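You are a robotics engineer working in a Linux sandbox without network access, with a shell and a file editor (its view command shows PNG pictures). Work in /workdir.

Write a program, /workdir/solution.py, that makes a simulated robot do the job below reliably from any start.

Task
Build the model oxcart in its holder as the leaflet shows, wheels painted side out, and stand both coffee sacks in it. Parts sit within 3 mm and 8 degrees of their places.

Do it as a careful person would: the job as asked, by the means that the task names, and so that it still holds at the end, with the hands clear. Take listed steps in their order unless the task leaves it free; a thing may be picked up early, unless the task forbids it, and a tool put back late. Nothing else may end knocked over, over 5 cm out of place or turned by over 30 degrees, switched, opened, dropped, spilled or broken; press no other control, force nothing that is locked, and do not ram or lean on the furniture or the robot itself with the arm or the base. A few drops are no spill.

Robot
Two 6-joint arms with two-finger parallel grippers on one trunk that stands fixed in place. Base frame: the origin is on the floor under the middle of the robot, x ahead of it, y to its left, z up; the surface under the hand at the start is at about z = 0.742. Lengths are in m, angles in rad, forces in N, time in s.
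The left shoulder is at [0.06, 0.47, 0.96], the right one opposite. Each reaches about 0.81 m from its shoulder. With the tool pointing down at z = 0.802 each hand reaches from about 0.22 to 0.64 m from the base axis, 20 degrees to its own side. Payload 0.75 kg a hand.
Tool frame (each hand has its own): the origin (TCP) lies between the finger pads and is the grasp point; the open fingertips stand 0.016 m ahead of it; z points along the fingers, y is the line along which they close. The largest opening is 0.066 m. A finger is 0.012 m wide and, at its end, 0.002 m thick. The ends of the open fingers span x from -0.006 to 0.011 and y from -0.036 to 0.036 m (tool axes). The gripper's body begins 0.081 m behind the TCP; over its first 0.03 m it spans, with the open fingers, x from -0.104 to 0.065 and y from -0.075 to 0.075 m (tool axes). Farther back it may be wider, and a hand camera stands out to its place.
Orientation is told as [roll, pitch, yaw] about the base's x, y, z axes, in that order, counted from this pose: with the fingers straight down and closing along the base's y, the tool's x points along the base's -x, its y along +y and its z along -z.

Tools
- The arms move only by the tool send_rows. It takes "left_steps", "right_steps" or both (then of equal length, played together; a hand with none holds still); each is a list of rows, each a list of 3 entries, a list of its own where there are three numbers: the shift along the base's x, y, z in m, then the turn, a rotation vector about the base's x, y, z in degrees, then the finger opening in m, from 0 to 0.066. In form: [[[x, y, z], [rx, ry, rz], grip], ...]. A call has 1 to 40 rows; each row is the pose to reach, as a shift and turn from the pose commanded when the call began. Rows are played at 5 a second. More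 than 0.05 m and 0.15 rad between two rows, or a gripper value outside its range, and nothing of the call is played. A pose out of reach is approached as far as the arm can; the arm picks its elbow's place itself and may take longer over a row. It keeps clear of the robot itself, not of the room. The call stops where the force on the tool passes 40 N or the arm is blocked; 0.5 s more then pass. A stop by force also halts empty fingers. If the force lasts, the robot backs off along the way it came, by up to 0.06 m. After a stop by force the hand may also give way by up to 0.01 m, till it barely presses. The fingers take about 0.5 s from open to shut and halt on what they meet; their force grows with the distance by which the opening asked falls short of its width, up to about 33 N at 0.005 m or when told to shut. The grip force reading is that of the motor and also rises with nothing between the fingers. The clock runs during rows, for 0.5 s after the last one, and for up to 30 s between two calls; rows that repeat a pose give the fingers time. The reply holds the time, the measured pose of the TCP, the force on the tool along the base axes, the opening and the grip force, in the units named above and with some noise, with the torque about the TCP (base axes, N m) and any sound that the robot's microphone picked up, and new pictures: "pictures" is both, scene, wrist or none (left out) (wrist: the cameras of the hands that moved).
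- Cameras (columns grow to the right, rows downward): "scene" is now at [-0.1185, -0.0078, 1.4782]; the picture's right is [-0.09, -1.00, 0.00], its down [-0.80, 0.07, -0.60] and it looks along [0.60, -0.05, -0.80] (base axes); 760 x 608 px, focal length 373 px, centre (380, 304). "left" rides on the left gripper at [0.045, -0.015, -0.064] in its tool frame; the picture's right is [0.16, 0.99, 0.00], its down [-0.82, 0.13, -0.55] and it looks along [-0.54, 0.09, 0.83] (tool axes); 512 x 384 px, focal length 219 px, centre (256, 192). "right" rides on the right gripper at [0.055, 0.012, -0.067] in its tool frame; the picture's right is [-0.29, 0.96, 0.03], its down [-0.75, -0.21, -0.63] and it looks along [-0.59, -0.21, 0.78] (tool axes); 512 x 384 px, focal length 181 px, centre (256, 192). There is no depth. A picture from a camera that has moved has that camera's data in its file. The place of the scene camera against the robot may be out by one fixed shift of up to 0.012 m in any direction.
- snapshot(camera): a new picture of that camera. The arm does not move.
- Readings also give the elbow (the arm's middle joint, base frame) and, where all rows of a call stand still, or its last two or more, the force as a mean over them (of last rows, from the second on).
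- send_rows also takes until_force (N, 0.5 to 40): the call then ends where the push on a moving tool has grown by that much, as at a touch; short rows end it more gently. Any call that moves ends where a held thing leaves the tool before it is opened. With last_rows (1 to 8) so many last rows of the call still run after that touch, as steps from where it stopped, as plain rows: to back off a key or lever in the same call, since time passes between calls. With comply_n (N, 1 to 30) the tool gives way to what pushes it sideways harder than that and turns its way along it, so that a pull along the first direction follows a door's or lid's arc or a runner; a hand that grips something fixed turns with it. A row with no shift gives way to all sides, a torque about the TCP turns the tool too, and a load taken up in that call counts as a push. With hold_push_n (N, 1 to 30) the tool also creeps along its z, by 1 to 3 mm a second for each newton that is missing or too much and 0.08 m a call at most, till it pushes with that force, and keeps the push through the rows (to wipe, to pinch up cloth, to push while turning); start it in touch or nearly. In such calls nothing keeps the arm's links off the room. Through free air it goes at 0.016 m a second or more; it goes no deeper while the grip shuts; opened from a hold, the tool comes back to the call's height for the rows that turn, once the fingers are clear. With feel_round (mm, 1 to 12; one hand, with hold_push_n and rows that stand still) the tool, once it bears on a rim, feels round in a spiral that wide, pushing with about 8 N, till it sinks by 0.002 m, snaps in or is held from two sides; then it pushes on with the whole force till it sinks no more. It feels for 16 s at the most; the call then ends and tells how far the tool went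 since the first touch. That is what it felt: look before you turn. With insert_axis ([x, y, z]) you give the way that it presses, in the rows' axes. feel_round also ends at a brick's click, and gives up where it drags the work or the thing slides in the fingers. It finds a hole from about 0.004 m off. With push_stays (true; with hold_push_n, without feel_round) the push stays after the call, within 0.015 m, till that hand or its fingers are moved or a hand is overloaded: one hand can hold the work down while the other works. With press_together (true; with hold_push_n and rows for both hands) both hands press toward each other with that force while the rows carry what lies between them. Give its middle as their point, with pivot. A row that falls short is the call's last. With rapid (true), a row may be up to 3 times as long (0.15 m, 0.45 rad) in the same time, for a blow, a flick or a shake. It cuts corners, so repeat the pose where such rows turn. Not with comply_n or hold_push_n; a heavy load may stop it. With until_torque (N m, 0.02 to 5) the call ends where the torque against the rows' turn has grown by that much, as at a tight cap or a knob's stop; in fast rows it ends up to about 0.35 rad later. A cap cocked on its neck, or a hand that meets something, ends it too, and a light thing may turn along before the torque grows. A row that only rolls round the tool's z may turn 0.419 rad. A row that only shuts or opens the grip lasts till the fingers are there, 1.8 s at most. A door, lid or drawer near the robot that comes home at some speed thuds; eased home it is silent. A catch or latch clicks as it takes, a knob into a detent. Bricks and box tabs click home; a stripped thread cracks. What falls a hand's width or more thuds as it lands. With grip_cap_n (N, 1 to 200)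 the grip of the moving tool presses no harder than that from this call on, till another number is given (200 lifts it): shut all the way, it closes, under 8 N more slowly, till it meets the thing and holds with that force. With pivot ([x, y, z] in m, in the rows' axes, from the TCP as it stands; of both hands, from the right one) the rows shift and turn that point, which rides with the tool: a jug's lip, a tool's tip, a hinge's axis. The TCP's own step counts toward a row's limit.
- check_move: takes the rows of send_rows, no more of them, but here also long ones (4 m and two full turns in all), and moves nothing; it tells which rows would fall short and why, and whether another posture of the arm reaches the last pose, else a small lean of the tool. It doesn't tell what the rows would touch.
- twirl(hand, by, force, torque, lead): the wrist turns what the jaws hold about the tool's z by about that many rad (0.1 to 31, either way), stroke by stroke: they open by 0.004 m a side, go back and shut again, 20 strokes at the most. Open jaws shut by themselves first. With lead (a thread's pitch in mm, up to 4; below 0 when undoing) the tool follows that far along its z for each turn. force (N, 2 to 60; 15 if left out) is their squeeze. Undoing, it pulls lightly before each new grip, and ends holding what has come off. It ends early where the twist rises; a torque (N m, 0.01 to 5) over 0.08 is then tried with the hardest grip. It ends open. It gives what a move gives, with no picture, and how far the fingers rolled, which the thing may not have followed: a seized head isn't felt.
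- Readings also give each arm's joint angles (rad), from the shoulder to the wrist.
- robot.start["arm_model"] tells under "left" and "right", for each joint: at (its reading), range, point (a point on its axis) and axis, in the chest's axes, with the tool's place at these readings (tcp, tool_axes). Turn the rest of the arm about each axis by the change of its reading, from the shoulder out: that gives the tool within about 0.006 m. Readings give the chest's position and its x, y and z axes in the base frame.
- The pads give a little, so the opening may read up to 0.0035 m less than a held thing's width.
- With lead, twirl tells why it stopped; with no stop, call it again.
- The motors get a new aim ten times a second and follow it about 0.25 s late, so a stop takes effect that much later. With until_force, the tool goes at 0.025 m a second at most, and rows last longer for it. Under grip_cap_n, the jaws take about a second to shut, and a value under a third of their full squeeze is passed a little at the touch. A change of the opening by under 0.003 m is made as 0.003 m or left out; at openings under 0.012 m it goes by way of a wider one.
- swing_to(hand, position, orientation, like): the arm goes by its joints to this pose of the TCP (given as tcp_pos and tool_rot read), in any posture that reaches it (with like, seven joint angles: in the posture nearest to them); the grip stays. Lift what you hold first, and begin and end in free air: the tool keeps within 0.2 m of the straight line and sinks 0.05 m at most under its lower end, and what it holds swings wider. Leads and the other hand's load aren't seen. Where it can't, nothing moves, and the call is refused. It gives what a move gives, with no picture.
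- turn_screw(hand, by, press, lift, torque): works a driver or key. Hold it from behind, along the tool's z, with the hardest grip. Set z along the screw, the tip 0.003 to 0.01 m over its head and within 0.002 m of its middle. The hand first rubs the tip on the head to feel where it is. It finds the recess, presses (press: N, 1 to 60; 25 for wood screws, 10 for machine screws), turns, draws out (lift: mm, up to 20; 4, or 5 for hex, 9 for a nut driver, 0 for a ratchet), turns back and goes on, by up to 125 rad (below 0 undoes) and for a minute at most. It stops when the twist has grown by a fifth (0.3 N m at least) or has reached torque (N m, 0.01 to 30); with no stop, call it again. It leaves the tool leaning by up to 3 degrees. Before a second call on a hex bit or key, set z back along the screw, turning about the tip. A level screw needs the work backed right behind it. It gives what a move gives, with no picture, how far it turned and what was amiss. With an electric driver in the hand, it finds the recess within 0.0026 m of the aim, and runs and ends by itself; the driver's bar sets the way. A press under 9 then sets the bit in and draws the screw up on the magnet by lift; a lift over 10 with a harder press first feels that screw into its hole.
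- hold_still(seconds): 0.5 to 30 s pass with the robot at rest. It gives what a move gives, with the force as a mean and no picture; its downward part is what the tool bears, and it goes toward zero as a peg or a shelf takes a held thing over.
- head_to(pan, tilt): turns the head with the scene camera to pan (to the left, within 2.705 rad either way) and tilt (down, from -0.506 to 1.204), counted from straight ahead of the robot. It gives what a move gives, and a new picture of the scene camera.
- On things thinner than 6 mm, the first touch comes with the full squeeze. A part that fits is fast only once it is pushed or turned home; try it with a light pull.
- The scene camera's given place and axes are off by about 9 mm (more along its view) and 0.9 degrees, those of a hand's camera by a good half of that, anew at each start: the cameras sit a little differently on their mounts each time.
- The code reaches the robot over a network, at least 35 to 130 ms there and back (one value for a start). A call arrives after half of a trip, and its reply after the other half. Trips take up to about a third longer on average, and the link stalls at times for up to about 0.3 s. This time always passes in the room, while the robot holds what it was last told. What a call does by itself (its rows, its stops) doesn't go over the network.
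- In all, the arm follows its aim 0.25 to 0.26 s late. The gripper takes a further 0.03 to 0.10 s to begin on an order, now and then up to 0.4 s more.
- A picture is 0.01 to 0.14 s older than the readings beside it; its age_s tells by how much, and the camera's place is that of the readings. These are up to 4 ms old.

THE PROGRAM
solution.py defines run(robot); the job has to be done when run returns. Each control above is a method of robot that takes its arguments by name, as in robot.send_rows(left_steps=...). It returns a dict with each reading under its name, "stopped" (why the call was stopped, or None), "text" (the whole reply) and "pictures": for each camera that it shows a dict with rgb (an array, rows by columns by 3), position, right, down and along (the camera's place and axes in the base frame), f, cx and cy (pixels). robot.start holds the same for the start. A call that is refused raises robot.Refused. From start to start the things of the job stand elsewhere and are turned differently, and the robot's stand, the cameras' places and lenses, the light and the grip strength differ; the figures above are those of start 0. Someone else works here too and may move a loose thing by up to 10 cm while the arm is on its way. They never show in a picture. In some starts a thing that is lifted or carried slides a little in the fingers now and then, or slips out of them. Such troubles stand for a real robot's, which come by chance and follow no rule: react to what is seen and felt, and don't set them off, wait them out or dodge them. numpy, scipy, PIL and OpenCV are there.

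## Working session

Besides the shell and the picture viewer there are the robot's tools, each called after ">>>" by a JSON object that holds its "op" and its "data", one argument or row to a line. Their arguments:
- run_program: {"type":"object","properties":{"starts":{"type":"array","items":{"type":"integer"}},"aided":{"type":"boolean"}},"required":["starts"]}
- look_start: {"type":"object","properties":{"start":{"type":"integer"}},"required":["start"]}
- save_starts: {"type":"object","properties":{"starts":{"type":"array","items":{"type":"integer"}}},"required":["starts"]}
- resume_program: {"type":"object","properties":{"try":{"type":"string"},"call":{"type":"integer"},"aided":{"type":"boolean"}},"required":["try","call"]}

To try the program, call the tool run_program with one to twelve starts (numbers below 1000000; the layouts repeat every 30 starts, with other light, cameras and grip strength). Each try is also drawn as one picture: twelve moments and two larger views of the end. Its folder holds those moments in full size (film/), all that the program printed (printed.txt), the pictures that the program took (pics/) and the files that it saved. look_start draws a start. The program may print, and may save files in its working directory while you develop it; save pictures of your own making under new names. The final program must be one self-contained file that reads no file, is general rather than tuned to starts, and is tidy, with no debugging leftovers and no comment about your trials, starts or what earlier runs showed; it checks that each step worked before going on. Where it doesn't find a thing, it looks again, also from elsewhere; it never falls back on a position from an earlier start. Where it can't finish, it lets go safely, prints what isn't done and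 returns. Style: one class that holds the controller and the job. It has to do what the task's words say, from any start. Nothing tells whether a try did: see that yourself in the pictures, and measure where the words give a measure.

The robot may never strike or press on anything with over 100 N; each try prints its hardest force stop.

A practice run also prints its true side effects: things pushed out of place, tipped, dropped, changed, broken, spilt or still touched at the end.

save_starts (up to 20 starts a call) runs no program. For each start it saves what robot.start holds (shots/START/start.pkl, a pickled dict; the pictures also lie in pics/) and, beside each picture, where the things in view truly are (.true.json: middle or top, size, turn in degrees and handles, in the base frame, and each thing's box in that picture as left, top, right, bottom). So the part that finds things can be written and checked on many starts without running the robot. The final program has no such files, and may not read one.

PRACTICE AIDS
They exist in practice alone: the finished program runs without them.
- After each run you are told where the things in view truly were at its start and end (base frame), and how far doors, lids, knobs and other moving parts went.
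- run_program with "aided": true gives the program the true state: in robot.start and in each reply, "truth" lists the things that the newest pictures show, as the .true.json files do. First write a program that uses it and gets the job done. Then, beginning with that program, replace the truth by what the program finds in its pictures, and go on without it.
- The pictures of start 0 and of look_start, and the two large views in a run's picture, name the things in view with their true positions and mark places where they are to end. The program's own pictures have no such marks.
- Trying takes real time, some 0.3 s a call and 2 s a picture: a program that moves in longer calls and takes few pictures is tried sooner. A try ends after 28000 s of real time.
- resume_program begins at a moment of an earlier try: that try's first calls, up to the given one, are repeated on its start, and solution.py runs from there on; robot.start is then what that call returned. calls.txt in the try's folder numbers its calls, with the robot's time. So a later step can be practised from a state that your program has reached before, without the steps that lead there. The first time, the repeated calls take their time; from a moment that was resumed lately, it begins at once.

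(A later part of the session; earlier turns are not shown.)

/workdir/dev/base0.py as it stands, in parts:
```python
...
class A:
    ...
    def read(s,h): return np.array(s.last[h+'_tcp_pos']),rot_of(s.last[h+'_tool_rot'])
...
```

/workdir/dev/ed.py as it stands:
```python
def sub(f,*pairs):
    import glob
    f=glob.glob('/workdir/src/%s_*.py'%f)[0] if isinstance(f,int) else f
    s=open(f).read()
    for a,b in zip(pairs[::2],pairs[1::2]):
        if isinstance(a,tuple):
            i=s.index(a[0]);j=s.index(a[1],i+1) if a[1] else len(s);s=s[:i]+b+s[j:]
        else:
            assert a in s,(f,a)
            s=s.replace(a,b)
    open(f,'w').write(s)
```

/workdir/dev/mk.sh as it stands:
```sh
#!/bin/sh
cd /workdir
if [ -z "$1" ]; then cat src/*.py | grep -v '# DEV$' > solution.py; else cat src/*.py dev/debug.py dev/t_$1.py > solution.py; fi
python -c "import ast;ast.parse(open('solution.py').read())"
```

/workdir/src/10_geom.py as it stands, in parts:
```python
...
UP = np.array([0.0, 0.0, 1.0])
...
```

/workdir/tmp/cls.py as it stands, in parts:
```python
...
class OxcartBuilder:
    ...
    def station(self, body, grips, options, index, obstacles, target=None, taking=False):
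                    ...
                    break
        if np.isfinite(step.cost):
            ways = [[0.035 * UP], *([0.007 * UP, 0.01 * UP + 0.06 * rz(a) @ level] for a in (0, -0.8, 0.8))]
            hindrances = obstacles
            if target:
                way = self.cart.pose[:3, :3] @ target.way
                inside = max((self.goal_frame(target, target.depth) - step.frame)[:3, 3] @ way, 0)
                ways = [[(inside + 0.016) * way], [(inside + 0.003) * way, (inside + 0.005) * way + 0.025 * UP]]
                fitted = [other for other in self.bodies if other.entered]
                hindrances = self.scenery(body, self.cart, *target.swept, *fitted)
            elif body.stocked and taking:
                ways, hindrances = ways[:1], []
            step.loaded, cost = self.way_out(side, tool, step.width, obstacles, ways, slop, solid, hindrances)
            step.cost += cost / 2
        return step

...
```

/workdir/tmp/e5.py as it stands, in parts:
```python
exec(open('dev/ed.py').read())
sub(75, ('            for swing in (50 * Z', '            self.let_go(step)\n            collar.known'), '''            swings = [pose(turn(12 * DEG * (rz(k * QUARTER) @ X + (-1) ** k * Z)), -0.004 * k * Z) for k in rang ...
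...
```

```bash
cd /workdir && cp -r src src_bak9 && cat > tmp/e.py <<'E'
exec(open('dev/ed.py').read())
sub(70,"""                fitted = [other for other in self.bodies if other.entered]
""","""                ways = [[*ways[0], ways[0][0] + 0.025 * UP]] if target.swept else ways
                fitted = [other for other in self.bodies if other.entered]
""")
E
python tmp/e.py && cat dev/free_mc.py && ls -t tmp/*.txt | head
```

```text
# free_mc.py make | run FROM STEP : small parts at random hard spots, freed with ideal strokes
exec(open('/workdir/dev/load.py').read())
import time
F='/workdir/tmp/hard.pkl'
class B(OxcartBuilder):
    def plan_drag(s,b,k,m): s.m=m;return super().plan_drag(b,k,m)
    def plan_sweep(s,b,k,m): s.m=m;return super().plan_sweep(b,k,m)
def setup(n,kind,frame):
    b=layout(n,B);x=[x for x in b.bodies if x.kind==kind][0];x.pose=frame;x.known=True;return b,x
if sys.argv[1]=='make':
    rng=np.random.default_rng(0);out=[];tot=0
    for n in range(30):
        b=layout(n);k=0
        while k<14:
            kind=('pin','collar')[k%2];x=[x for x in b.bodies if x.kind==kind][0];old=x.pose
            l=np.r_[rng.uniform(-210,170),rng.uniform(-110,110),0];p=apply(b.cart.pose,l*b.mm)
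            on=-174<l[0]<64 and abs(l[1])<39;p[2]=b.table+on*6.3*b.mm
            f=b.resting(x.shape,rz(rng.uniform(0,7))@LIES[kind][0][0],p)
            if min(norm((p-s)[:2]) for s in SHOULDERS.values())>.73 or clearance([b.solid(x,shift(.001*UP)@f)],[b.solid(b.cart)])<0 or clearance([b.solid(x,f)],b.scenery(x,b.cart))<15: continue
            k+=1;tot+=1;x.pose=f
            if np.isinf(b.easiest_take(x,f).cost): out.append((n,kind,f,l))
            x.pose=old
    print(len(out),'of',tot);pickle.dump(out,open(F,'wb'))
elif sys.argv[1]=='run':
    H=pickle.load(open(F,'rb'))
    for i in eval(sys.argv[2]):
        n,kind,f,l=H[i];b,x=setup(n,kind,f);t=time.time();s='';target=[g for g in LEAFLET if g.kind==kind][0]
        for r in range(5):
            g=b.grips(x);o=b.options(x,g,[x.pose]);ob=b.scenery(x)
            if any(np.isfinite(b.station(x,g,o,j,ob,None,True).cost) for j in np.argsort(o.cost)): s+=' OK';break
            try: st=b.plan_freeing(x,False)
            except Trouble: s+=' FAIL';break
            if st.arm: k=st.stroke;s+=' d'
            else:
                u=-b.cart.pose[:3,:3]@st.target.way;k=u*((apply(b.goal_frame(st.target),YOKE_END*b.mm)-apply(b.solid(x)[1],x.shape.core))@u+.018);s+=' s%d'%round(np.arcsin(min(abs(st.target.rotation[2,0]),1))/DEG)
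                try: s+='/%d'%len(b.plan(st.yoke,st.target))
                except Trouble: s+='/noyoke'
            s+='!'*(b.m<1)+'(%d,%d)'%(round(norm(k)*1e3),round(bearing(k)/DEG));x.pose=shift(k)@x.pose
            c=apply(inverse(b.cart.pose),b.middle(x))/b.mm;on=-174<c[0]<64 and abs(c[1])<39
            x.pose[2,3]+=b.table+on*6.3*b.mm-apply(b.solid(x)[1],x.shape.corners)[:,2].min()
        else: s+=' LOOP'
        print(i,n,kind,l[:2].round(),int(1e3*min(norm((f[:3,3]-q)[:2]) for q in SHOULDERS.values())),s,int(time.time()-t),flush=True)
tmp/fk2.txt
tmp/fk1.txt
tmp/mc2a.txt
tmp/mc2b.txt
tmp/mc1a.txt
tmp/mc1b.txt
tmp/mc0b.txt
tmp/mc0a.txt
tmp/a.txt
tmp/b.txt
```

```bash
cd /workdir && cat tmp/mc2a.txt tmp/mc2b.txt | grep ' s[0-9]' | sort -n | cut -c1-110; ids=$(cat tmp/mc2a.txt tmp/mc2b.txt | grep ' s[0-9]' | sort -n | awk '{printf "%s,", $1}'); (OPENBLAS_NUM_THREADS=1 timeout 570 python dev/free_mc.py run "[$ids][0::2]" > tmp/mc3a.txt 2>&1 & OPENBLAS_NUM_THREADS=1 timeout 570 python dev/free_mc.py run "[$ids][1::2]" > tmp/mc3b.txt 2>&1; wait); echo; cat tmp/mc3a.txt tmp/mc3b.txt | sort -n | cut -c1-110
```

```text
2 0 pin [-74.  16.] 609  s20/2!(25,-120) s20/2!(25,180) OK 124
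82 12 pin [-74.  15.] 521  s15/2!(25,-120) s20/2!(25,180) OK 112
90 13 pin [-87.  -4.] 567  s20/2!(25,160) OK 56

2 0 pin [-74.  16.] 609  s20/2!(25,-120) s20/2!(25,180) OK 95
82 12 pin [-74.  15.] 521  s15/2!(25,-100) s20/2!(70,-160) FAIL 131
90 13 pin [-87.  -4.] 567  s20/2!(25,160) OK 51
```

```bash
cd /workdir && cat tmp/mc1a.txt tmp/mc1b.txt | grep ' s[0-9]' | sort -n | cut -c1-110; ids=$(cat tmp/mc1a.txt tmp/mc1b.txt | grep ' s[0-9]' | sort -n | awk '{printf "%s,", $1}'); (OPENBLAS_NUM_THREADS=1 timeout 570 python dev/free_mc.py run "[$ids][0::2]" > tmp/mc3a.txt 2>&1 & OPENBLAS_NUM_THREADS=1 timeout 570 python dev/free_mc.py run "[$ids][1::2]" > tmp/mc3b.txt 2>&1; wait); echo; cat tmp/mc3a.txt tmp/mc3b.txt | sort -n | cut -c1-110
```

```text
2 0 pin [-74.  16.] 609  s20/2!(24,-120) d!(25,140) s20/2!(24,-140) FAIL 332
3 0 pin [ 93. -59.] 700  s90/2(109,-80) OK 22
10 1 pin [154. -29.] 711  s90/2(109,100) OK 5
13 1 collar [168. -40.] 720  s90/2(109,120) OK 2
14 2 pin [117. -56.] 712  s90/noyoke(109,-80) OK 50
15 2 pin [ 10. -67.] 649  s40/3(69,-160) OK 22
17 2 pin [ 66. -91.] 680  s90/4(109,-160) OK 9
18 2 collar [122.  -6.] 697  s90/2(109,80) OK 4
19 2 collar [97. -2.] 674  s60/2(109,60) OK 3
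21 3 collar [107. -26.] 688  s60/4(109,120) OK 20
23 3 collar [111. -17.] 696  s90/2(109,120) OK 3
24 3 pin [137.  -5.] 733  s90/2(109,120) OK 14
26 3 collar [ 76. -13.] 666  s60/4!(69,-80) OK 18
27 3 pin [149. -66.] 707  d(45,-60) s90/noyoke(69,-100) OK 28
28 4 pin [90. 13.] 662  s90/2(109,100) OK 7
31 4 pin [102.  19.] 678  s90/2(109,100) OK 9
32 4 pin [ 10. -68.] 562  s40/4!(69,-160) OK 9
34 5 collar [166. -52.] 722  s90/4(109,-120) OK 11
37 5 pin [ -9. -60.] 592  s20/2(109,180) OK 28
40 5 pin [146. -25.] 683  s90/2(109,80) OK 5
41 5 collar [ 21. -68.] 619  s40/2(109,180) OK 25
46 6 collar [80. 25.] 686  s60/4(109,-80) OK 4
47 6 pin [120. -40.] 688  s90/3(109,-100) OK 8
51 7 pin [77. -3.] 673  s60/2!(44,100) s40/2!(109,100) OK 41
53 7 pin [ 75. -74.] 717  s90/3(109,-140) OK 5
58 8 collar [ 63. -22.] 573  s40/noyoke!(109,-100) OK 20
63 9 pin [-31. -38.] 602  d!(25,-20) d(25,-20) s40/noyoke!(109,-160) OK 122
64 9 collar [111. -39.] 722  s90/noyoke(109,-100) OK 22
65 9 pin [ 15. -64.] 626  s40/noyoke(109,-160) OK 44
67 10 pin [147. -33.] 720  s90/4(109,-120) OK 7
71 10 pin [126.  17.] 685  s90/2(109,120) OK 6
72 10 pin [135. -21.] 710  s90/noyoke(109,-100) OK 27
73 11 collar [ 29. -55.] 712  s60/3!(24,180) d!(70,-120) OK 40
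74 11 pin [127.  84.] 729  s90/2(109,100) OK 11
75 11 collar [107.  58.] 721  d(25,140) s90/2(109,160) OK 14
76 11 pin [130.  79.] 734  s90/noyoke(109,80) OK 20
77 11 collar [49. 75.] 667  s40/noyoke(109,180) OK 30
83 12 collar [ 28. -93.] 658  s60/2(109,-160) OK 13
87 13 collar [ 92. -13.] 719  s90/2!(109,100) OK 13
89 13 collar [ 18. -78.] 669  s40/3(109,-160) OK 37
91 14 pin [ 94. -56.] 717  s90/3(69,-80) OK 14
92 14 collar [ 19. -78.] 636  s40/3(109,180) OK 10
93 14 pin [ 73. -66.] 690  s90/4(69,180) s40/noyoke!(109,-160) OK 73
95 14 collar [ 88. -26.] 729  s90/noyoke(109,-100) OK 48
97 14 pin [ 22. -92.] 635  s60/3(109,180) OK 19
99 14 collar [36. 55.] 645  s60/4(24,180) FAIL 70
103 15 collar [101. -56.] 693  d(25,-40) s90/3(109,-80) OK 38
106 15 pin [ 89. -45.] 692  s90/2(109,80) OK 48
109 15 collar [155. -74.] 725  s90/3(109,-80) OK 5
110 15 pin [107. -39.] 711  s90/2(109,100) OK 4
112 16 collar [87. 44.] 618  s20/4(109,140) OK 6
113 16 collar [78.  8.] 588  s20/4(69,-100) OK 33
116 16 pin [117.  57.] 640  s90/4(109,-100) OK 5
124 17 pin [122.  82.] 723  s90/2(109,180) OK 9
125 17 pin [133.  87.] 720  s90/2(44,-160) s90/2(69,180) s40/noyoke(69,160) OK 62
127 18 pin [158. -52.] 720  s90/4(109,-140) OK 29
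130 18 pin [143. -39.] 703  s90/noyoke(109,-140) OK 41
136 20 pin [76.  3.] 640  s60/2!(24,100) s40/2!(44,100) OK 151
140 21 pin [100.  -6.] 687  s90/3(109,-100) OK 9
144 21 pin [117.  47.] 721  s90/3(109,160) OK 11
145 21 pin [ 87. -11.] 667  s60/4(109,-100) OK 53
150 22 pin [ -8. -79.] 606  s40/3(69,-160) OK 11
157 23 collar [ 37. -66.] 682  s20/4(109,180) OK 68
160 24 pin [107. -14.] 680  s90/3(109,-120) OK 6
162 24 pin [114. -15.] 689  s90/3(109,-120) OK 6
165 24 collar [64. 55.] 691  s40/4!(109,160) OK 22
169 25 collar [ 137. -108.] 689  s90/4(109,-160) OK 12
174 26 pin [73. 47.] 717  s40/noyoke!(69,160) s40/noyoke(69,160) OK 120
175 26 pin [125. -97.] 728  s90/3(109,180) s60/noyoke(109,-140) OK 46
176 26 collar [117.  93.] 728  s90/noyoke(109,180) OK 35
177 26 collar [ 31. -66.] 670  s40/3(109,180) OK 22
180 26 pin [60. 77.] 693  s90/2(109,140) OK 10
182 27 pin [42. 70.] 671  s60/noyoke(44,160) OK 42
188 27 collar [79. 23.] 703  s60/noyoke!(109,-80) OK 56
190 28 pin [16. 75.] 656  s40/2(109,180) OK 27
195 29 pin [ 72. -66.] 690  s90/3(69,180) s40/3!(109,180) OK 38
196 29 collar [112.  17.] 716  s90/2(69,120) d(25,-160) OK 21
198 29 collar [110.  89.] 672  s90/2(109,180) s60/2(69,120) OK 22
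199 29 pin [116.  82.] 690  s90/2(109,180) s40/2(109,180) OK 24

2 0 pin [-74.  16.] 609  s20/2!(25,-120) s20/2!(25,180) OK 112
3 0 pin [ 93. -59.] 700  s90/2(110,-80) OK 14
10 1 pin [154. -29.] 711  s90/2(110,100) OK 6
13 1 collar [168. -40.] 720  s90/2(110,120) OK 1
14 2 pin [117. -56.] 712  s90/4(70,-120) OK 10
15 2 pin [ 10. -67.] 649  s40/2(70,-160) OK 10
17 2 pin [ 66. -91.] 680  s90/4(110,-160) OK 6
18 2 collar [122.  -6.] 697  s90/2(110,80) OK 1
19 2 collar [97. -2.] 674  s60/2(110,60) OK 2
21 3 collar [107. -26.] 688  s60/4(110,120) OK 15
23 3 collar [111. -17.] 696  s90/2(110,120) OK 2
24 3 pin [137.  -5.] 733  s90/2(110,120) OK 7
26 3 collar [ 76. -13.] 666  s60/4!(70,-80) OK 14
27 3 pin [149. -66.] 707  d(45,-60) s90/3(70,-100) OK 11
28 4 pin [90. 13.] 662  s90/2(110,100) OK 5
31 4 pin [102.  19.] 678  s90/4(110,100) OK 13
32 4 pin [ 10. -68.] 562  s40/4(110,-160) d(110,-140) OK 18
34 5 collar [166. -52.] 722  s90/2(110,-120) OK 3
37 5 pin [ -9. -60.] 592  s20/4(110,180) OK 23
40 5 pin [146. -25.] 683  s90/2(110,80) OK 4
41 5 collar [ 21. -68.] 619  s40/2(110,-160) OK 19
46 6 collar [80. 25.] 686  s60/4(110,-80) OK 4
47 6 pin [120. -40.] 688  s90/3(110,-100) OK 6
51 7 pin [77. -3.] 673  s60/2!(45,100) s40/2!(110,100) OK 28
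53 7 pin [ 75. -74.] 717  s90/2(110,-140) OK 2
58 8 collar [ 63. -22.] 573  s40/noyoke!(110,-100) OK 14
63 9 pin [-31. -38.] 602  d!(25,-20) d(25,-20) s20/4!(70,-160) OK 85
64 9 collar [111. -39.] 722  s90/4(110,-100) OK 4
65 9 pin [ 15. -64.] 626  s20/4(70,-160) OK 14
67 10 pin [147. -33.] 720  s90/4(110,-120) OK 4
71 10 pin [126.  17.] 685  s90/2(110,120) OK 6
72 10 pin [135. -21.] 710  s90/4(110,-100) OK 7
73 11 collar [ 29. -55.] 712  FAIL 36
74 11 pin [127.  84.] 729  s90/2(110,100) OK 6
75 11 collar [107.  58.] 721  d(25,140) s90/2(110,160) OK 11
76 11 pin [130.  79.] 734  s90/2(110,80) OK 1
77 11 collar [49. 75.] 667  s40/4(110,180) OK 10
83 12 collar [ 28. -93.] 658  s60/2(110,-160) OK 10
87 13 collar [ 92. -13.] 719  s90/2!(110,100) OK 6
89 13 collar [ 18. -78.] 669  s60/2(110,-140) OK 11
91 14 pin [ 94. -56.] 717  s90/4(70,-80) OK 12
92 14 collar [ 19. -78.] 636  s40/3(110,180) OK 7
93 14 pin [ 73. -66.] 690  s90/4(70,180) s40/3!(110,-160) OK 34
95 14 collar [ 88. -26.] 729  s90/2(25,-100) s90/4!(45,-100) s60/4(70,-80) OK 57
97 14 pin [ 22. -92.] 635  s60/4(25,140) s40/3(110,180) OK 36
99 14 collar [36. 55.] 645  s40/4(25,180) FAIL 57
103 15 collar [101. -56.] 693  d(25,-40) s90/3(110,-80) OK 20
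106 15 pin [ 89. -45.] 692  s90/2(110,80) OK 26
109 15 collar [155. -74.] 725  s90/4(110,-80) OK 6
110 15 pin [107. -39.] 711  s90/2(110,100) OK 6
112 16 collar [87. 44.] 618  s20/4(110,140) OK 5
113 16 collar [78.  8.] 588  s20/4(70,-100) OK 27
116 16 pin [117.  57.] 640  s90/4(110,-100) OK 5
124 17 pin [122.  82.] 723  s90/2(110,180) OK 6
125 17 pin [133.  87.] 720  s90/2(45,-160) s90/2(70,180) s60/2!(70,120) OK 30
127 18 pin [158. -52.] 720  s90/noyoke(110,-140) OK 19
136 20 pin [76.  3.] 640  s60/4!(25,100) d(110,140) OK 44
144 21 pin [117.  47.] 721  s90/4!(110,160) OK 7
150 22 pin [ -8. -79.] 606  s40/3(70,-160) OK 8
160 24 pin [107. -14.] 680  s90/3(110,-120) OK 4
165 24 collar [64. 55.] 691  s60/4(45,160) s20/2(110,180) OK 27
174 26 pin [73. 47.] 717  FAIL 30
176 26 collar [117.  93.] 728  s90/noyoke(110,160) OK 19
180 26 pin [60. 77.] 693  s90/2(70,140) OK 14
```

```bash
cd /workdir && grep -c Traceback tmp/mc3a.txt tmp/mc3b.txt; awk '{s+=$NF} END{print s}' tmp/mc3b.txt; dev/mk.sh && cp solution.py tmp/final_v4.py && grep -c DEV solution.py; awk 'length>120' solution.py | wc -l; df -h . | tail -1; du -sh runs
```

```text
tmp/mc3a.txt:0
tmp/mc3b.txt:0
526
0
0
/dev/vda        252G   24G   58G  29% /
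22G	runs
```

>>> {"op": "run_program", "data": {
  "starts": [303,304,305,306,307,308]
}}

```text
start 303: the program ran to its end; ended at 1644 s after 910 calls; force stops 0; side effects: none; picture: runs/050_start303/film.png
truly, at the start (base frame, m): painted wheel middle [0.334, 0.049, 0.754], turned 8.0 degrees; axle collar middle [0.497, 0.118, 0.746], turned 115.0 degrees; painted wheel middle [0.433, -0.301, 0.754], turned -174.0 degrees; axle collar middle [0.412, -0.492, 0.746], turned -44.0 degrees; grooved post middle [0.605, 0.317, 0.796], turned 98.0 degrees; grooved post middle [0.612, 0.265, 0.796], turned 98.0 degrees; grooved post middle [0.62, 0.213, 0.796], turned -83.0 degrees; grooved post middle [0.628, 0.161, 0.796], turned 94.0 degrees; linchpin middle [0.463, 0.199, 0.747], turned -23.0 degrees; linchpin middle [0.481, 0.044, 0.747], turned -67.0 degrees; linchpin middle [0.395, -0.163, 0.747], turned -34.0 degrees; side board middle [0.553, -0.211, 0.779], turned -163.0 degrees; side board middle [0.577, -0.291, 0.779], turned -163.0 degrees; end board middle [0.565, -0.251, 0.779], turned -163.0 degrees; end board middle [0.589, -0.332, 0.779], turned -163.0 degrees; ox yoke middle [0.324, 0.228, 0.752], turned -102.0 degrees
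truly, at the end (base frame, m): painted wheel middle [0.493, 0.014, 0.802], turned 6.0 degrees; axle collar middle [0.491, 0.032, 0.802], turned 7.0 degrees; painted wheel middle [0.51, -0.124, 0.802], turned -173.0 degrees; axle collar middle [0.512, -0.142, 0.802], turned -173.0 degrees; grooved post middle [0.434, -0.022, 0.858], turned -82.0 degrees; grooved post middle [0.569, -0.087, 0.858], turned 97.0 degrees; grooved post middle [0.559, -0.007, 0.858], turned -173.0 degrees; grooved post middle [0.444, -0.102, 0.858], turned 7.0 degrees; linchpin middle [0.49, 0.044, 0.806], turned -7.0 degrees; linchpin middle [0.311, -0.078, 0.822], turned 7.0 degrees; linchpin middle [0.513, -0.154, 0.806], turned -156.0 degrees; side board middle [0.497, -0.014, 0.86], turned -173.0 degrees; side board middle [0.506, -0.094, 0.86], turned -173.0 degrees; end board middle [0.439, -0.061, 0.86], turned 97.0 degrees; end board middle [0.564, -0.048, 0.86], turned -83.0 degrees; ox yoke middle [0.312, -0.078, 0.82], turned 97.0 degrees
The oxcart is built.

start 304: the program ran to its end; ended at 1766 s after 935 calls; force stops 0; side effects: none; picture: runs/050_start304/film.png
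truly, at the start (base frame, m): painted wheel middle [0.3, 0.124, 0.747], turned -79.0 degrees; axle collar middle [0.384, -0.147, 0.74], turned -104.0 degrees; painted wheel middle [0.402, -0.27, 0.747], turned -81.0 degrees; axle collar middle [0.425, -0.398, 0.74], turned -173.0 degrees; grooved post middle [0.522, 0.31, 0.787], turned 55.0 degrees; grooved post middle [0.494, 0.27, 0.787], turned 55.0 degrees; grooved post middle [0.466, 0.23, 0.787], turned 55.0 degrees; grooved post middle [0.438, 0.19, 0.787], turned -120.0 degrees; linchpin middle [0.525, 0.111, 0.741], turned 151.0 degrees; linchpin middle [0.327, 0.349, 0.741], turned -48.0 degrees; linchpin middle [0.39, 0.041, 0.741], turned -31.0 degrees; side board middle [0.504, -0.198, 0.771], turned 28.0 degrees; side board middle [0.541, -0.267, 0.771], turned 28.0 degrees; end board middle [0.523, -0.232, 0.771], turned -152.0 degrees; end board middle [0.559, -0.302, 0.771], turned -152.0 degrees; ox yoke middle [0.278, 0.21, 0.746], turned -158.0 degrees
truly, at the end (base frame, m): painted wheel middle [0.475, 0.007, 0.793], turned -173.0 degrees; axle collar middle [0.473, 0.023, 0.793], turned -173.0 degrees; painted wheel middle [0.49, -0.122, 0.793], turned 7.0 degrees; axle collar middle [0.492, -0.138, 0.793], turned -173.0 degrees; grooved post middle [0.545, -0.088, 0.845], turned 97.0 degrees; grooved post middle [0.537, -0.014, 0.845], turned -175.0 degrees; grooved post middle [0.42, -0.027, 0.845], turned -81.0 degrees; grooved post middle [0.429, -0.102, 0.845], turned 6.0 degrees; linchpin middle [0.472, 0.034, 0.796], turned 45.0 degrees; linchpin middle [0.494, -0.15, 0.796], turned 155.0 degrees; linchpin middle [0.306, -0.078, 0.811], turned 51.0 degrees; side board middle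 [0.487, -0.095, 0.846], turned -173.0 degrees; side board middle [0.478, -0.02, 0.846], turned 7.0 degrees; end board middle [0.425, -0.064, 0.846], turned -83.0 degrees; end board middle [0.541, -0.052, 0.846], turned -83.0 degrees; ox yoke middle [0.306, -0.078, 0.809], turned -84.0 degrees
The oxcart is built.

start 305: the program ran to its end; ended at 1947 s after 1026 calls; force stops 1, the hardest at 54 N; side effects: none; picture: runs/050_start305/film.png
truly, at the start (base frame, m): painted wheel middle [0.367, 0.285, 0.746], turned 103.0 degrees; axle collar middle [0.343, 0.406, 0.738], turned -76.0 degrees; painted wheel middle [0.257, -0.001, 0.746], turned 23.0 degrees; axle collar middle [0.519, -0.319, 0.738], turned -168.0 degrees; grooved post middle [0.534, 0.418, 0.785], turned 88.0 degrees; grooved post middle [0.533, 0.369, 0.785], turned 88.0 degrees; grooved post middle [0.531, 0.32, 0.785], turned 88.0 degrees; grooved post middle [0.529, 0.271, 0.785], turned 88.0 degrees; linchpin middle [0.536, 0.216, 0.74], turned -82.0 degrees; linchpin middle [0.511, 0.158, 0.74], turned 3.0 degrees; side board middle [0.453, -0.11, 0.769], turned 2.0 degrees; side board middle [0.456, -0.188, 0.769], turned 2.0 degrees; end board middle [0.454, -0.149, 0.769], turned -179.0 degrees; end board middle [0.457, -0.227, 0.769], turned -178.0 degrees; ox yoke middle [0.302, 0.529, 0.745], turned 46.0 degrees; little coffee sack middle [0.333, -0.363, 0.768], turned -33.0 degrees
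truly, at the end (base frame, m): painted wheel middle [0.473, 0.15, 0.791], turned 174.0 degrees; axle collar middle [0.474, 0.167, 0.791], turned 174.0 degrees; painted wheel middle [0.46, 0.022, 0.791], turned 174.0 degrees; axle collar middle [0.459, 0.006, 0.791], turned 175.0 degrees; grooved post middle [0.528, 0.117, 0.843], turned 176.0 degrees; grooved post middle [0.412, 0.129, 0.843], turned -96.0 degrees; grooved post middle [0.405, 0.055, 0.843], turned -9.0 degrees; grooved post middle [0.521, 0.043, 0.843], turned 84.0 degrees; linchpin middle [0.475, 0.178, 0.794], turned 28.0 degrees; linchpin middle [0.458, -0.005, 0.794], turned 67.0 degrees; linchpin middle [0.289, 0.103, 0.809], turned 84.0 degrees; side board middle [0.471, 0.123, 0.845], turned 174.0 degrees; side board middle [0.463, 0.049, 0.845], turned -6.0 degrees; end board middle [0.409, 0.092, 0.845], turned -96.0 degrees; end board middle [0.525, 0.08, 0.845], turned -96.0 degrees; ox yoke middle [0.289, 0.103, 0.807], turned 85.0 degrees
Setback: stopped in row 8 (left hand): the force on the tool passed its limit at 54 N (the readings are from after the stop); the commanded pose is now the measured one.
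Setback: no way to bring the pin.
Setback: the pin isn't where it was.
The oxcart is built.

start 306: the program ran to its end; ended at 3485 s after 1587 calls; force stops 0; side effects: none; picture: runs/050_start306/film.png
truly, at the start (base frame, m): painted wheel middle [0.329, 0.129, 0.759], turned -29.0 degrees; axle collar middle [0.35, -0.014, 0.751], turned -153.0 degrees; painted wheel middle [0.456, -0.193, 0.759], turned 4.0 degrees; axle collar middle [0.407, -0.021, 0.751], turned -162.0 degrees; grooved post middle [0.525, 0.287, 0.801], turned 177.0 degrees; grooved post middle [0.518, 0.236, 0.801], turned 81.0 degrees; grooved post middle [0.51, 0.185, 0.801], turned 81.0 degrees; grooved post middle [0.502, 0.135, 0.801], turned 85.0 degrees; linchpin middle [0.562, 0.046, 0.753], turned -20.0 degrees; linchpin middle [0.259, 0.236, 0.753], turned -60.0 degrees; side board middle [0.482, -0.327, 0.784], turned -165.0 degrees; side board middle [0.503, -0.407, 0.784], turned -165.0 degrees; end board middle [0.492, -0.367, 0.784], turned -165.0 degrees; end board middle [0.513, -0.447, 0.784], turned -165.0 degrees; ox yoke middle [0.332, 0.344, 0.758], turned 89.0 degrees; little coffee sack middle [0.334, -0.303, 0.783], turned -142.0 degrees
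truly, at the end (base frame, m): painted wheel middle [0.507, -0.003, 0.807], turned -173.0 degrees; painted wheel middle [0.524, -0.138, 0.807], turned -173.0 degrees; axle collar middle [0.505, 0.013, 0.807], turned 7.0 degrees; grooved post middle [0.572, -0.024, 0.861], turned -173.0 degrees; grooved post middle [0.45, -0.039, 0.861], turned -83.0 degrees; grooved post middle [0.582, -0.102, 0.861], turned 97.0 degrees; grooved post middle [0.459, -0.117, 0.861], turned 8.0 degrees; linchpin middle [0.527, -0.167, 0.81], turned -158.0 degrees; linchpin middle [0.504, 0.025, 0.81], turned 158.0 degrees; side board middle [0.511, -0.032, 0.863], turned 7.0 degrees; side board middle [0.52, -0.11, 0.863], turned 7.0 degrees; end board middle [0.454, -0.077, 0.863], turned 97.0 degrees; end board middle [0.577, -0.063, 0.863], turned -82.0 degrees; ox yoke middle [0.33, -0.094, 0.824], turned -82.0 degrees; little coffee sack middle [0.542, -0.068, 0.871], turned -76.0 degrees; little coffee sack middle [0.49, -0.074, 0.871], turned -34.0 degrees
Setback: stopped in row 12 (left hand): the held thing left the tool; the commanded pose is now the measured one.
Setback: no way to bring the yoke.
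Setback: stopped in row 14 (left hand): the held thing left the tool; the commanded pose is now the measured one.
Setback: the end board isn't in its place.
Setback: the sack isn't where it was.
A post seems to stand a little off its place.
A post seems to stand a little off its place.
The oxcart is built.

start 307: the program ran to its end; ended at 2338 s after 962 calls; force stops 0; side effects: none; picture: runs/050_start307/film.png
truly, at the start (base frame, m): painted wheel middle [0.298, 0.39, 0.748], turned 160.0 degrees; axle collar middle [0.493, -0.022, 0.74], turned 172.0 degrees; painted wheel middle [0.335, -0.185, 0.748], turned 68.0 degrees; axle collar middle [0.463, 0.125, 0.74], turned 57.0 degrees; grooved post middle [0.553, 0.414, 0.788], turned -110.0 degrees; grooved post middle [0.533, 0.368, 0.788], turned 66.0 degrees; grooved post middle [0.512, 0.323, 0.788], turned 66.0 degrees; grooved post middle [0.492, 0.277, 0.788], turned 66.0 degrees; linchpin middle [0.589, 0.213, 0.741], turned 2.0 degrees; linchpin middle [0.52, 0.208, 0.741], turned 92.0 degrees; linchpin middle [0.626, 0.376, 0.741], turned 18.0 degrees; side board middle [0.54, -0.146, 0.772], turned -140.0 degrees; side board middle [0.591, -0.207, 0.772], turned -140.0 degrees; end board middle [0.566, -0.177, 0.772], turned -140.0 degrees; end board middle [0.617, -0.238, 0.772], turned -140.0 degrees; ox yoke middle [0.36, 0.184, 0.747], turned -98.0 degrees
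truly, at the end (base frame, m): painted wheel middle [0.511, 0.133, 0.794], turned 5.0 degrees; axle collar middle [0.524, -0.016, 0.794], turned 5.0 degrees; painted wheel middle [0.522, 0.001, 0.794], turned -175.0 degrees; grooved post middle [0.573, 0.11, 0.847], turned -172.0 degrees; grooved post middle [0.58, 0.034, 0.847], turned 95.0 degrees; grooved post middle [0.454, 0.1, 0.847], turned -86.0 degrees; grooved post middle [0.46, 0.024, 0.847], turned 5.0 degrees; linchpin middle [0.525, -0.027, 0.797], turned 117.0 degrees; side board middle [0.537, -0.15, 0.772], turned -139.0 degrees; side board middle [0.513, 0.104, 0.849], turned 5.0 degrees; end board middle [0.566, -0.177, 0.772], turned -140.0 degrees; end board middle [0.618, -0.238, 0.772], turned -140.0 degrees; ox yoke middle [0.36, 0.184, 0.747], turned -98.0 degrees; little coffee sack middle [0.468, -0.345, 0.771], turned -138.0 degrees; little coffee sack middle [0.385, -0.332, 0.771], turned -7.0 degrees; post block middle [0.496, 0.358, 0.749], turned -114.0 degrees
Setback: stopped in row 11 (right hand): the held thing left the tool; the commanded pose is now the measured one.
Setback: no way to reach the side board.
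Setback: no way to reach the side board.
Setback: no way to reach the side board.
Setback: no way to reach the side board.
Setback: no way to reach the side board.
Setback: no way to reach the side board.
Setback: no way to reach the side board.
Setback: no way to reach the side board.
Setback: no way to reach the side board.
Setback: no way to reach the side board.
Setback: no way to reach the side board.
Setback: no way to reach the side board.
Setback: no way to reach the side board.
Setback: no way to reach the side board.
Setback: no way to reach the side board.
Setback: no way to reach the side board.
Setback: no way to reach the side board.
Setback: no way to reach the side board.
Setback: no way to reach the side board.
Setback: no way to reach the side board.
Setback: no way to reach the side board.
Setback: no way to reach the side board.
Setback: no way to reach the side board.
Setback: no way to reach the side board.
Setback: no way to reach the side board.
Setback: no way to reach the side board.
Not done: side board, end board, end board, yoke, pin, sack, sack.

start 308: the program ran to its end; ended at 2051 s after 1050 calls; force stops 0; side effects: none; picture: runs/050_start308/film.png
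truly, at the start (base frame, m): painted wheel middle [0.313, 0.187, 0.755], turned 115.0 degrees; axle collar middle [0.365, -0.124, 0.748], turned -100.0 degrees; painted wheel middle [0.275, -0.247, 0.755], turned 173.0 degrees; axle collar middle [0.216, -0.104, 0.748], turned 22.0 degrees; grooved post middle [0.489, 0.296, 0.794], turned -89.0 degrees; grooved post middle [0.486, 0.248, 0.794], turned 86.0 degrees; grooved post middle [0.483, 0.2, 0.794], turned 86.0 degrees; grooved post middle [0.481, 0.152, 0.794], turned -1.0 degrees; linchpin middle [0.514, 0.361, 0.749], turned 37.0 degrees; linchpin middle [0.698, 0.195, 0.749], turned 137.0 degrees; linchpin middle [0.315, 0.063, 0.749], turned -35.0 degrees; side board middle [0.525, -0.301, 0.778], turned -17.0 degrees; side board middle [0.502, -0.375, 0.778], turned -17.0 degrees; end board middle [0.513, -0.338, 0.778], turned 163.0 degrees; end board middle [0.49, -0.411, 0.778], turned 163.0 degrees; ox yoke middle [0.548, -0.024, 0.754], turned 163.0 degrees
truly, at the end (base frame, m): painted wheel middle [0.454, -0.011, 0.8], turned 176.0 degrees; axle collar middle [0.455, 0.006, 0.8], turned -4.0 degrees; painted wheel middle [0.444, -0.137, 0.8], turned 179.0 degrees; axle collar middle [0.443, -0.154, 0.8], turned -4.0 degrees; grooved post middle [0.509, -0.042, 0.851], turned 176.0 degrees; grooved post middle [0.504, -0.115, 0.851], turned 85.0 degrees; grooved post middle [0.394, -0.033, 0.851], turned -93.0 degrees; grooved post middle [0.389, -0.106, 0.851], turned -7.0 degrees; linchpin middle [0.442, -0.165, 0.803], turned -109.0 degrees; linchpin middle [0.456, 0.016, 0.803], turned 24.0 degrees; side board middle [0.452, -0.037, 0.853], turned 176.0 degrees; side board middle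 [0.447, -0.111, 0.853], turned 176.0 degrees; end board middle [0.507, -0.078, 0.853], turned 86.0 degrees; end board middle [0.392, -0.069, 0.853], turned 86.0 degrees; ox yoke middle [0.274, -0.061, 0.816], turned 86.0 degrees; little coffee sack middle [0.424, -0.071, 0.859], turned -41.0 degrees
Setback: the pin has turned in the fingers.
The oxcart is built.
```

```bash
cd /workdir && python dev/meas.py <<'E'
303 w 493 14 802 510 -124 802 c 491 32 802 512 -142 802 o 434 -22 858 569 -87 858 559 -7 858 444 -102 858 p 490 44 806 311 -78 822 513 -154 806 s 497 -14 860 506 -94 860 e 439 -61 860 564 -48 860 y 312 -78 820
304 w 475 7 793 490 -122 793 c 473 23 793 492 -138 793 o 545 -88 845 537 -14 845 420 -27 845 429 -102 845 p 472 34 796 494 -150 796 306 -78 811 s 487 -95 846 478 -20 846 e 425 -64 846 541 -52 846 y 306 -78 809
305 w 473 150 791 460 22 791 c 474 167 791 459 6 791 o 528 117 843 412 129 843 405 55 843 521 43 843 p 475 178 794 458 -5 794 289 103 809 s 471 123 845 463 49 845 e 409 92 845 525 80 845 y 289 103 807
306 w 507 -3 807 524 -138 807 c 505 13 807 o 572 -24 861 450 -39 861 582 -102 861 459 -117 861 p 527 -167 810 504 25 810 s 511 -32 863 520 -110 863 e 454 -77 863 577 -63 863 y 330 -94 824 k 542 -68 871 490 -74 871
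308 w 454 -11 800 444 -137 800 c 455 6 800 443 -154 800 o 509 -42 851 504 -115 851 394 -33 851 389 -106 851 p 442 -165 803 456 16 803 s 452 -37 853 447 -111 853 e 507 -78 853 392 -69 853 y 274 -61 816 k 424 -71 859
E
python dev/ends.py 050_303:470,-58 050_304:450,-60 050_305:435,90 050_306:485,-75 050_308:420,-70; grep -v -e 'send_rows$' -e 'snapshot$' runs/050_start30[567]/calls.txt
```

```text
303 scale 1.046 w0.4 w0.2 c0.2 c0.4 o0.8 o0.4 o0.8 o0.2 p0.4 p0.6 p0.8 s1.3 s0.5 e1.3 e0.8 y1.2
304 scale 0.972 w0.6 w0.3 c0.5 c0.5 o0.4 o0.6 o0.9 o0.9 p0.2 p0.9 p0.5 s0.9 s1.3 e0.8 e1.2 y0.5
305 scale 0.971 w0.4 w0.4 c0.4 c0.7 o0.4 o0.5 o0.1 o0.7 p0.6 p0.9 p0.3 s0.9 s0.3 e0.6 e0.6 y0.3
306 scale 1.021 w0.6 w0.4 c1.1 o0.8 o0.7 o0.8 o0.6 p0.5 p0.6 s0.4 s0.8 e1.5 e0.6 y0.7 k0.7 k0.9
308 scale 0.958 w0.6 w0.6 c0.3 c0.3 o0.3 o0.4 o0.6 o0.1 p0.5 p0.8 s0.6 s0.9 e0.6 e0.7 y0.5 k1.3
runs/050_start305/calls.txt:3 8.7 s swing_to
runs/050_start305/calls.txt:4 9.5 s swing_to
runs/050_start305/calls.txt:103 243.2 s swing_to
runs/050_start305/calls.txt:104 244.0 s swing_to
runs/050_start306/calls.txt:3 9.9 s swing_to
runs/050_start306/calls.txt:4 10.7 s swing_to
runs/050_start306/calls.txt:97 239.8 s swing_to
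runs/050_start306/calls.txt:98 240.6 s swing_to
runs/050_start306/calls.txt:315 775.4 s swing_to
runs/050_start306/calls.txt:316 776.3 s swing_to
runs/050_start307/calls.txt:3 9.6 s swing_to
runs/050_start307/calls.txt:4 10.4 s swing_to
runs/050_start307/calls.txt:618 1193.0 s swing_to
runs/050_start307/calls.txt:619 1193.8 s swing_to
```

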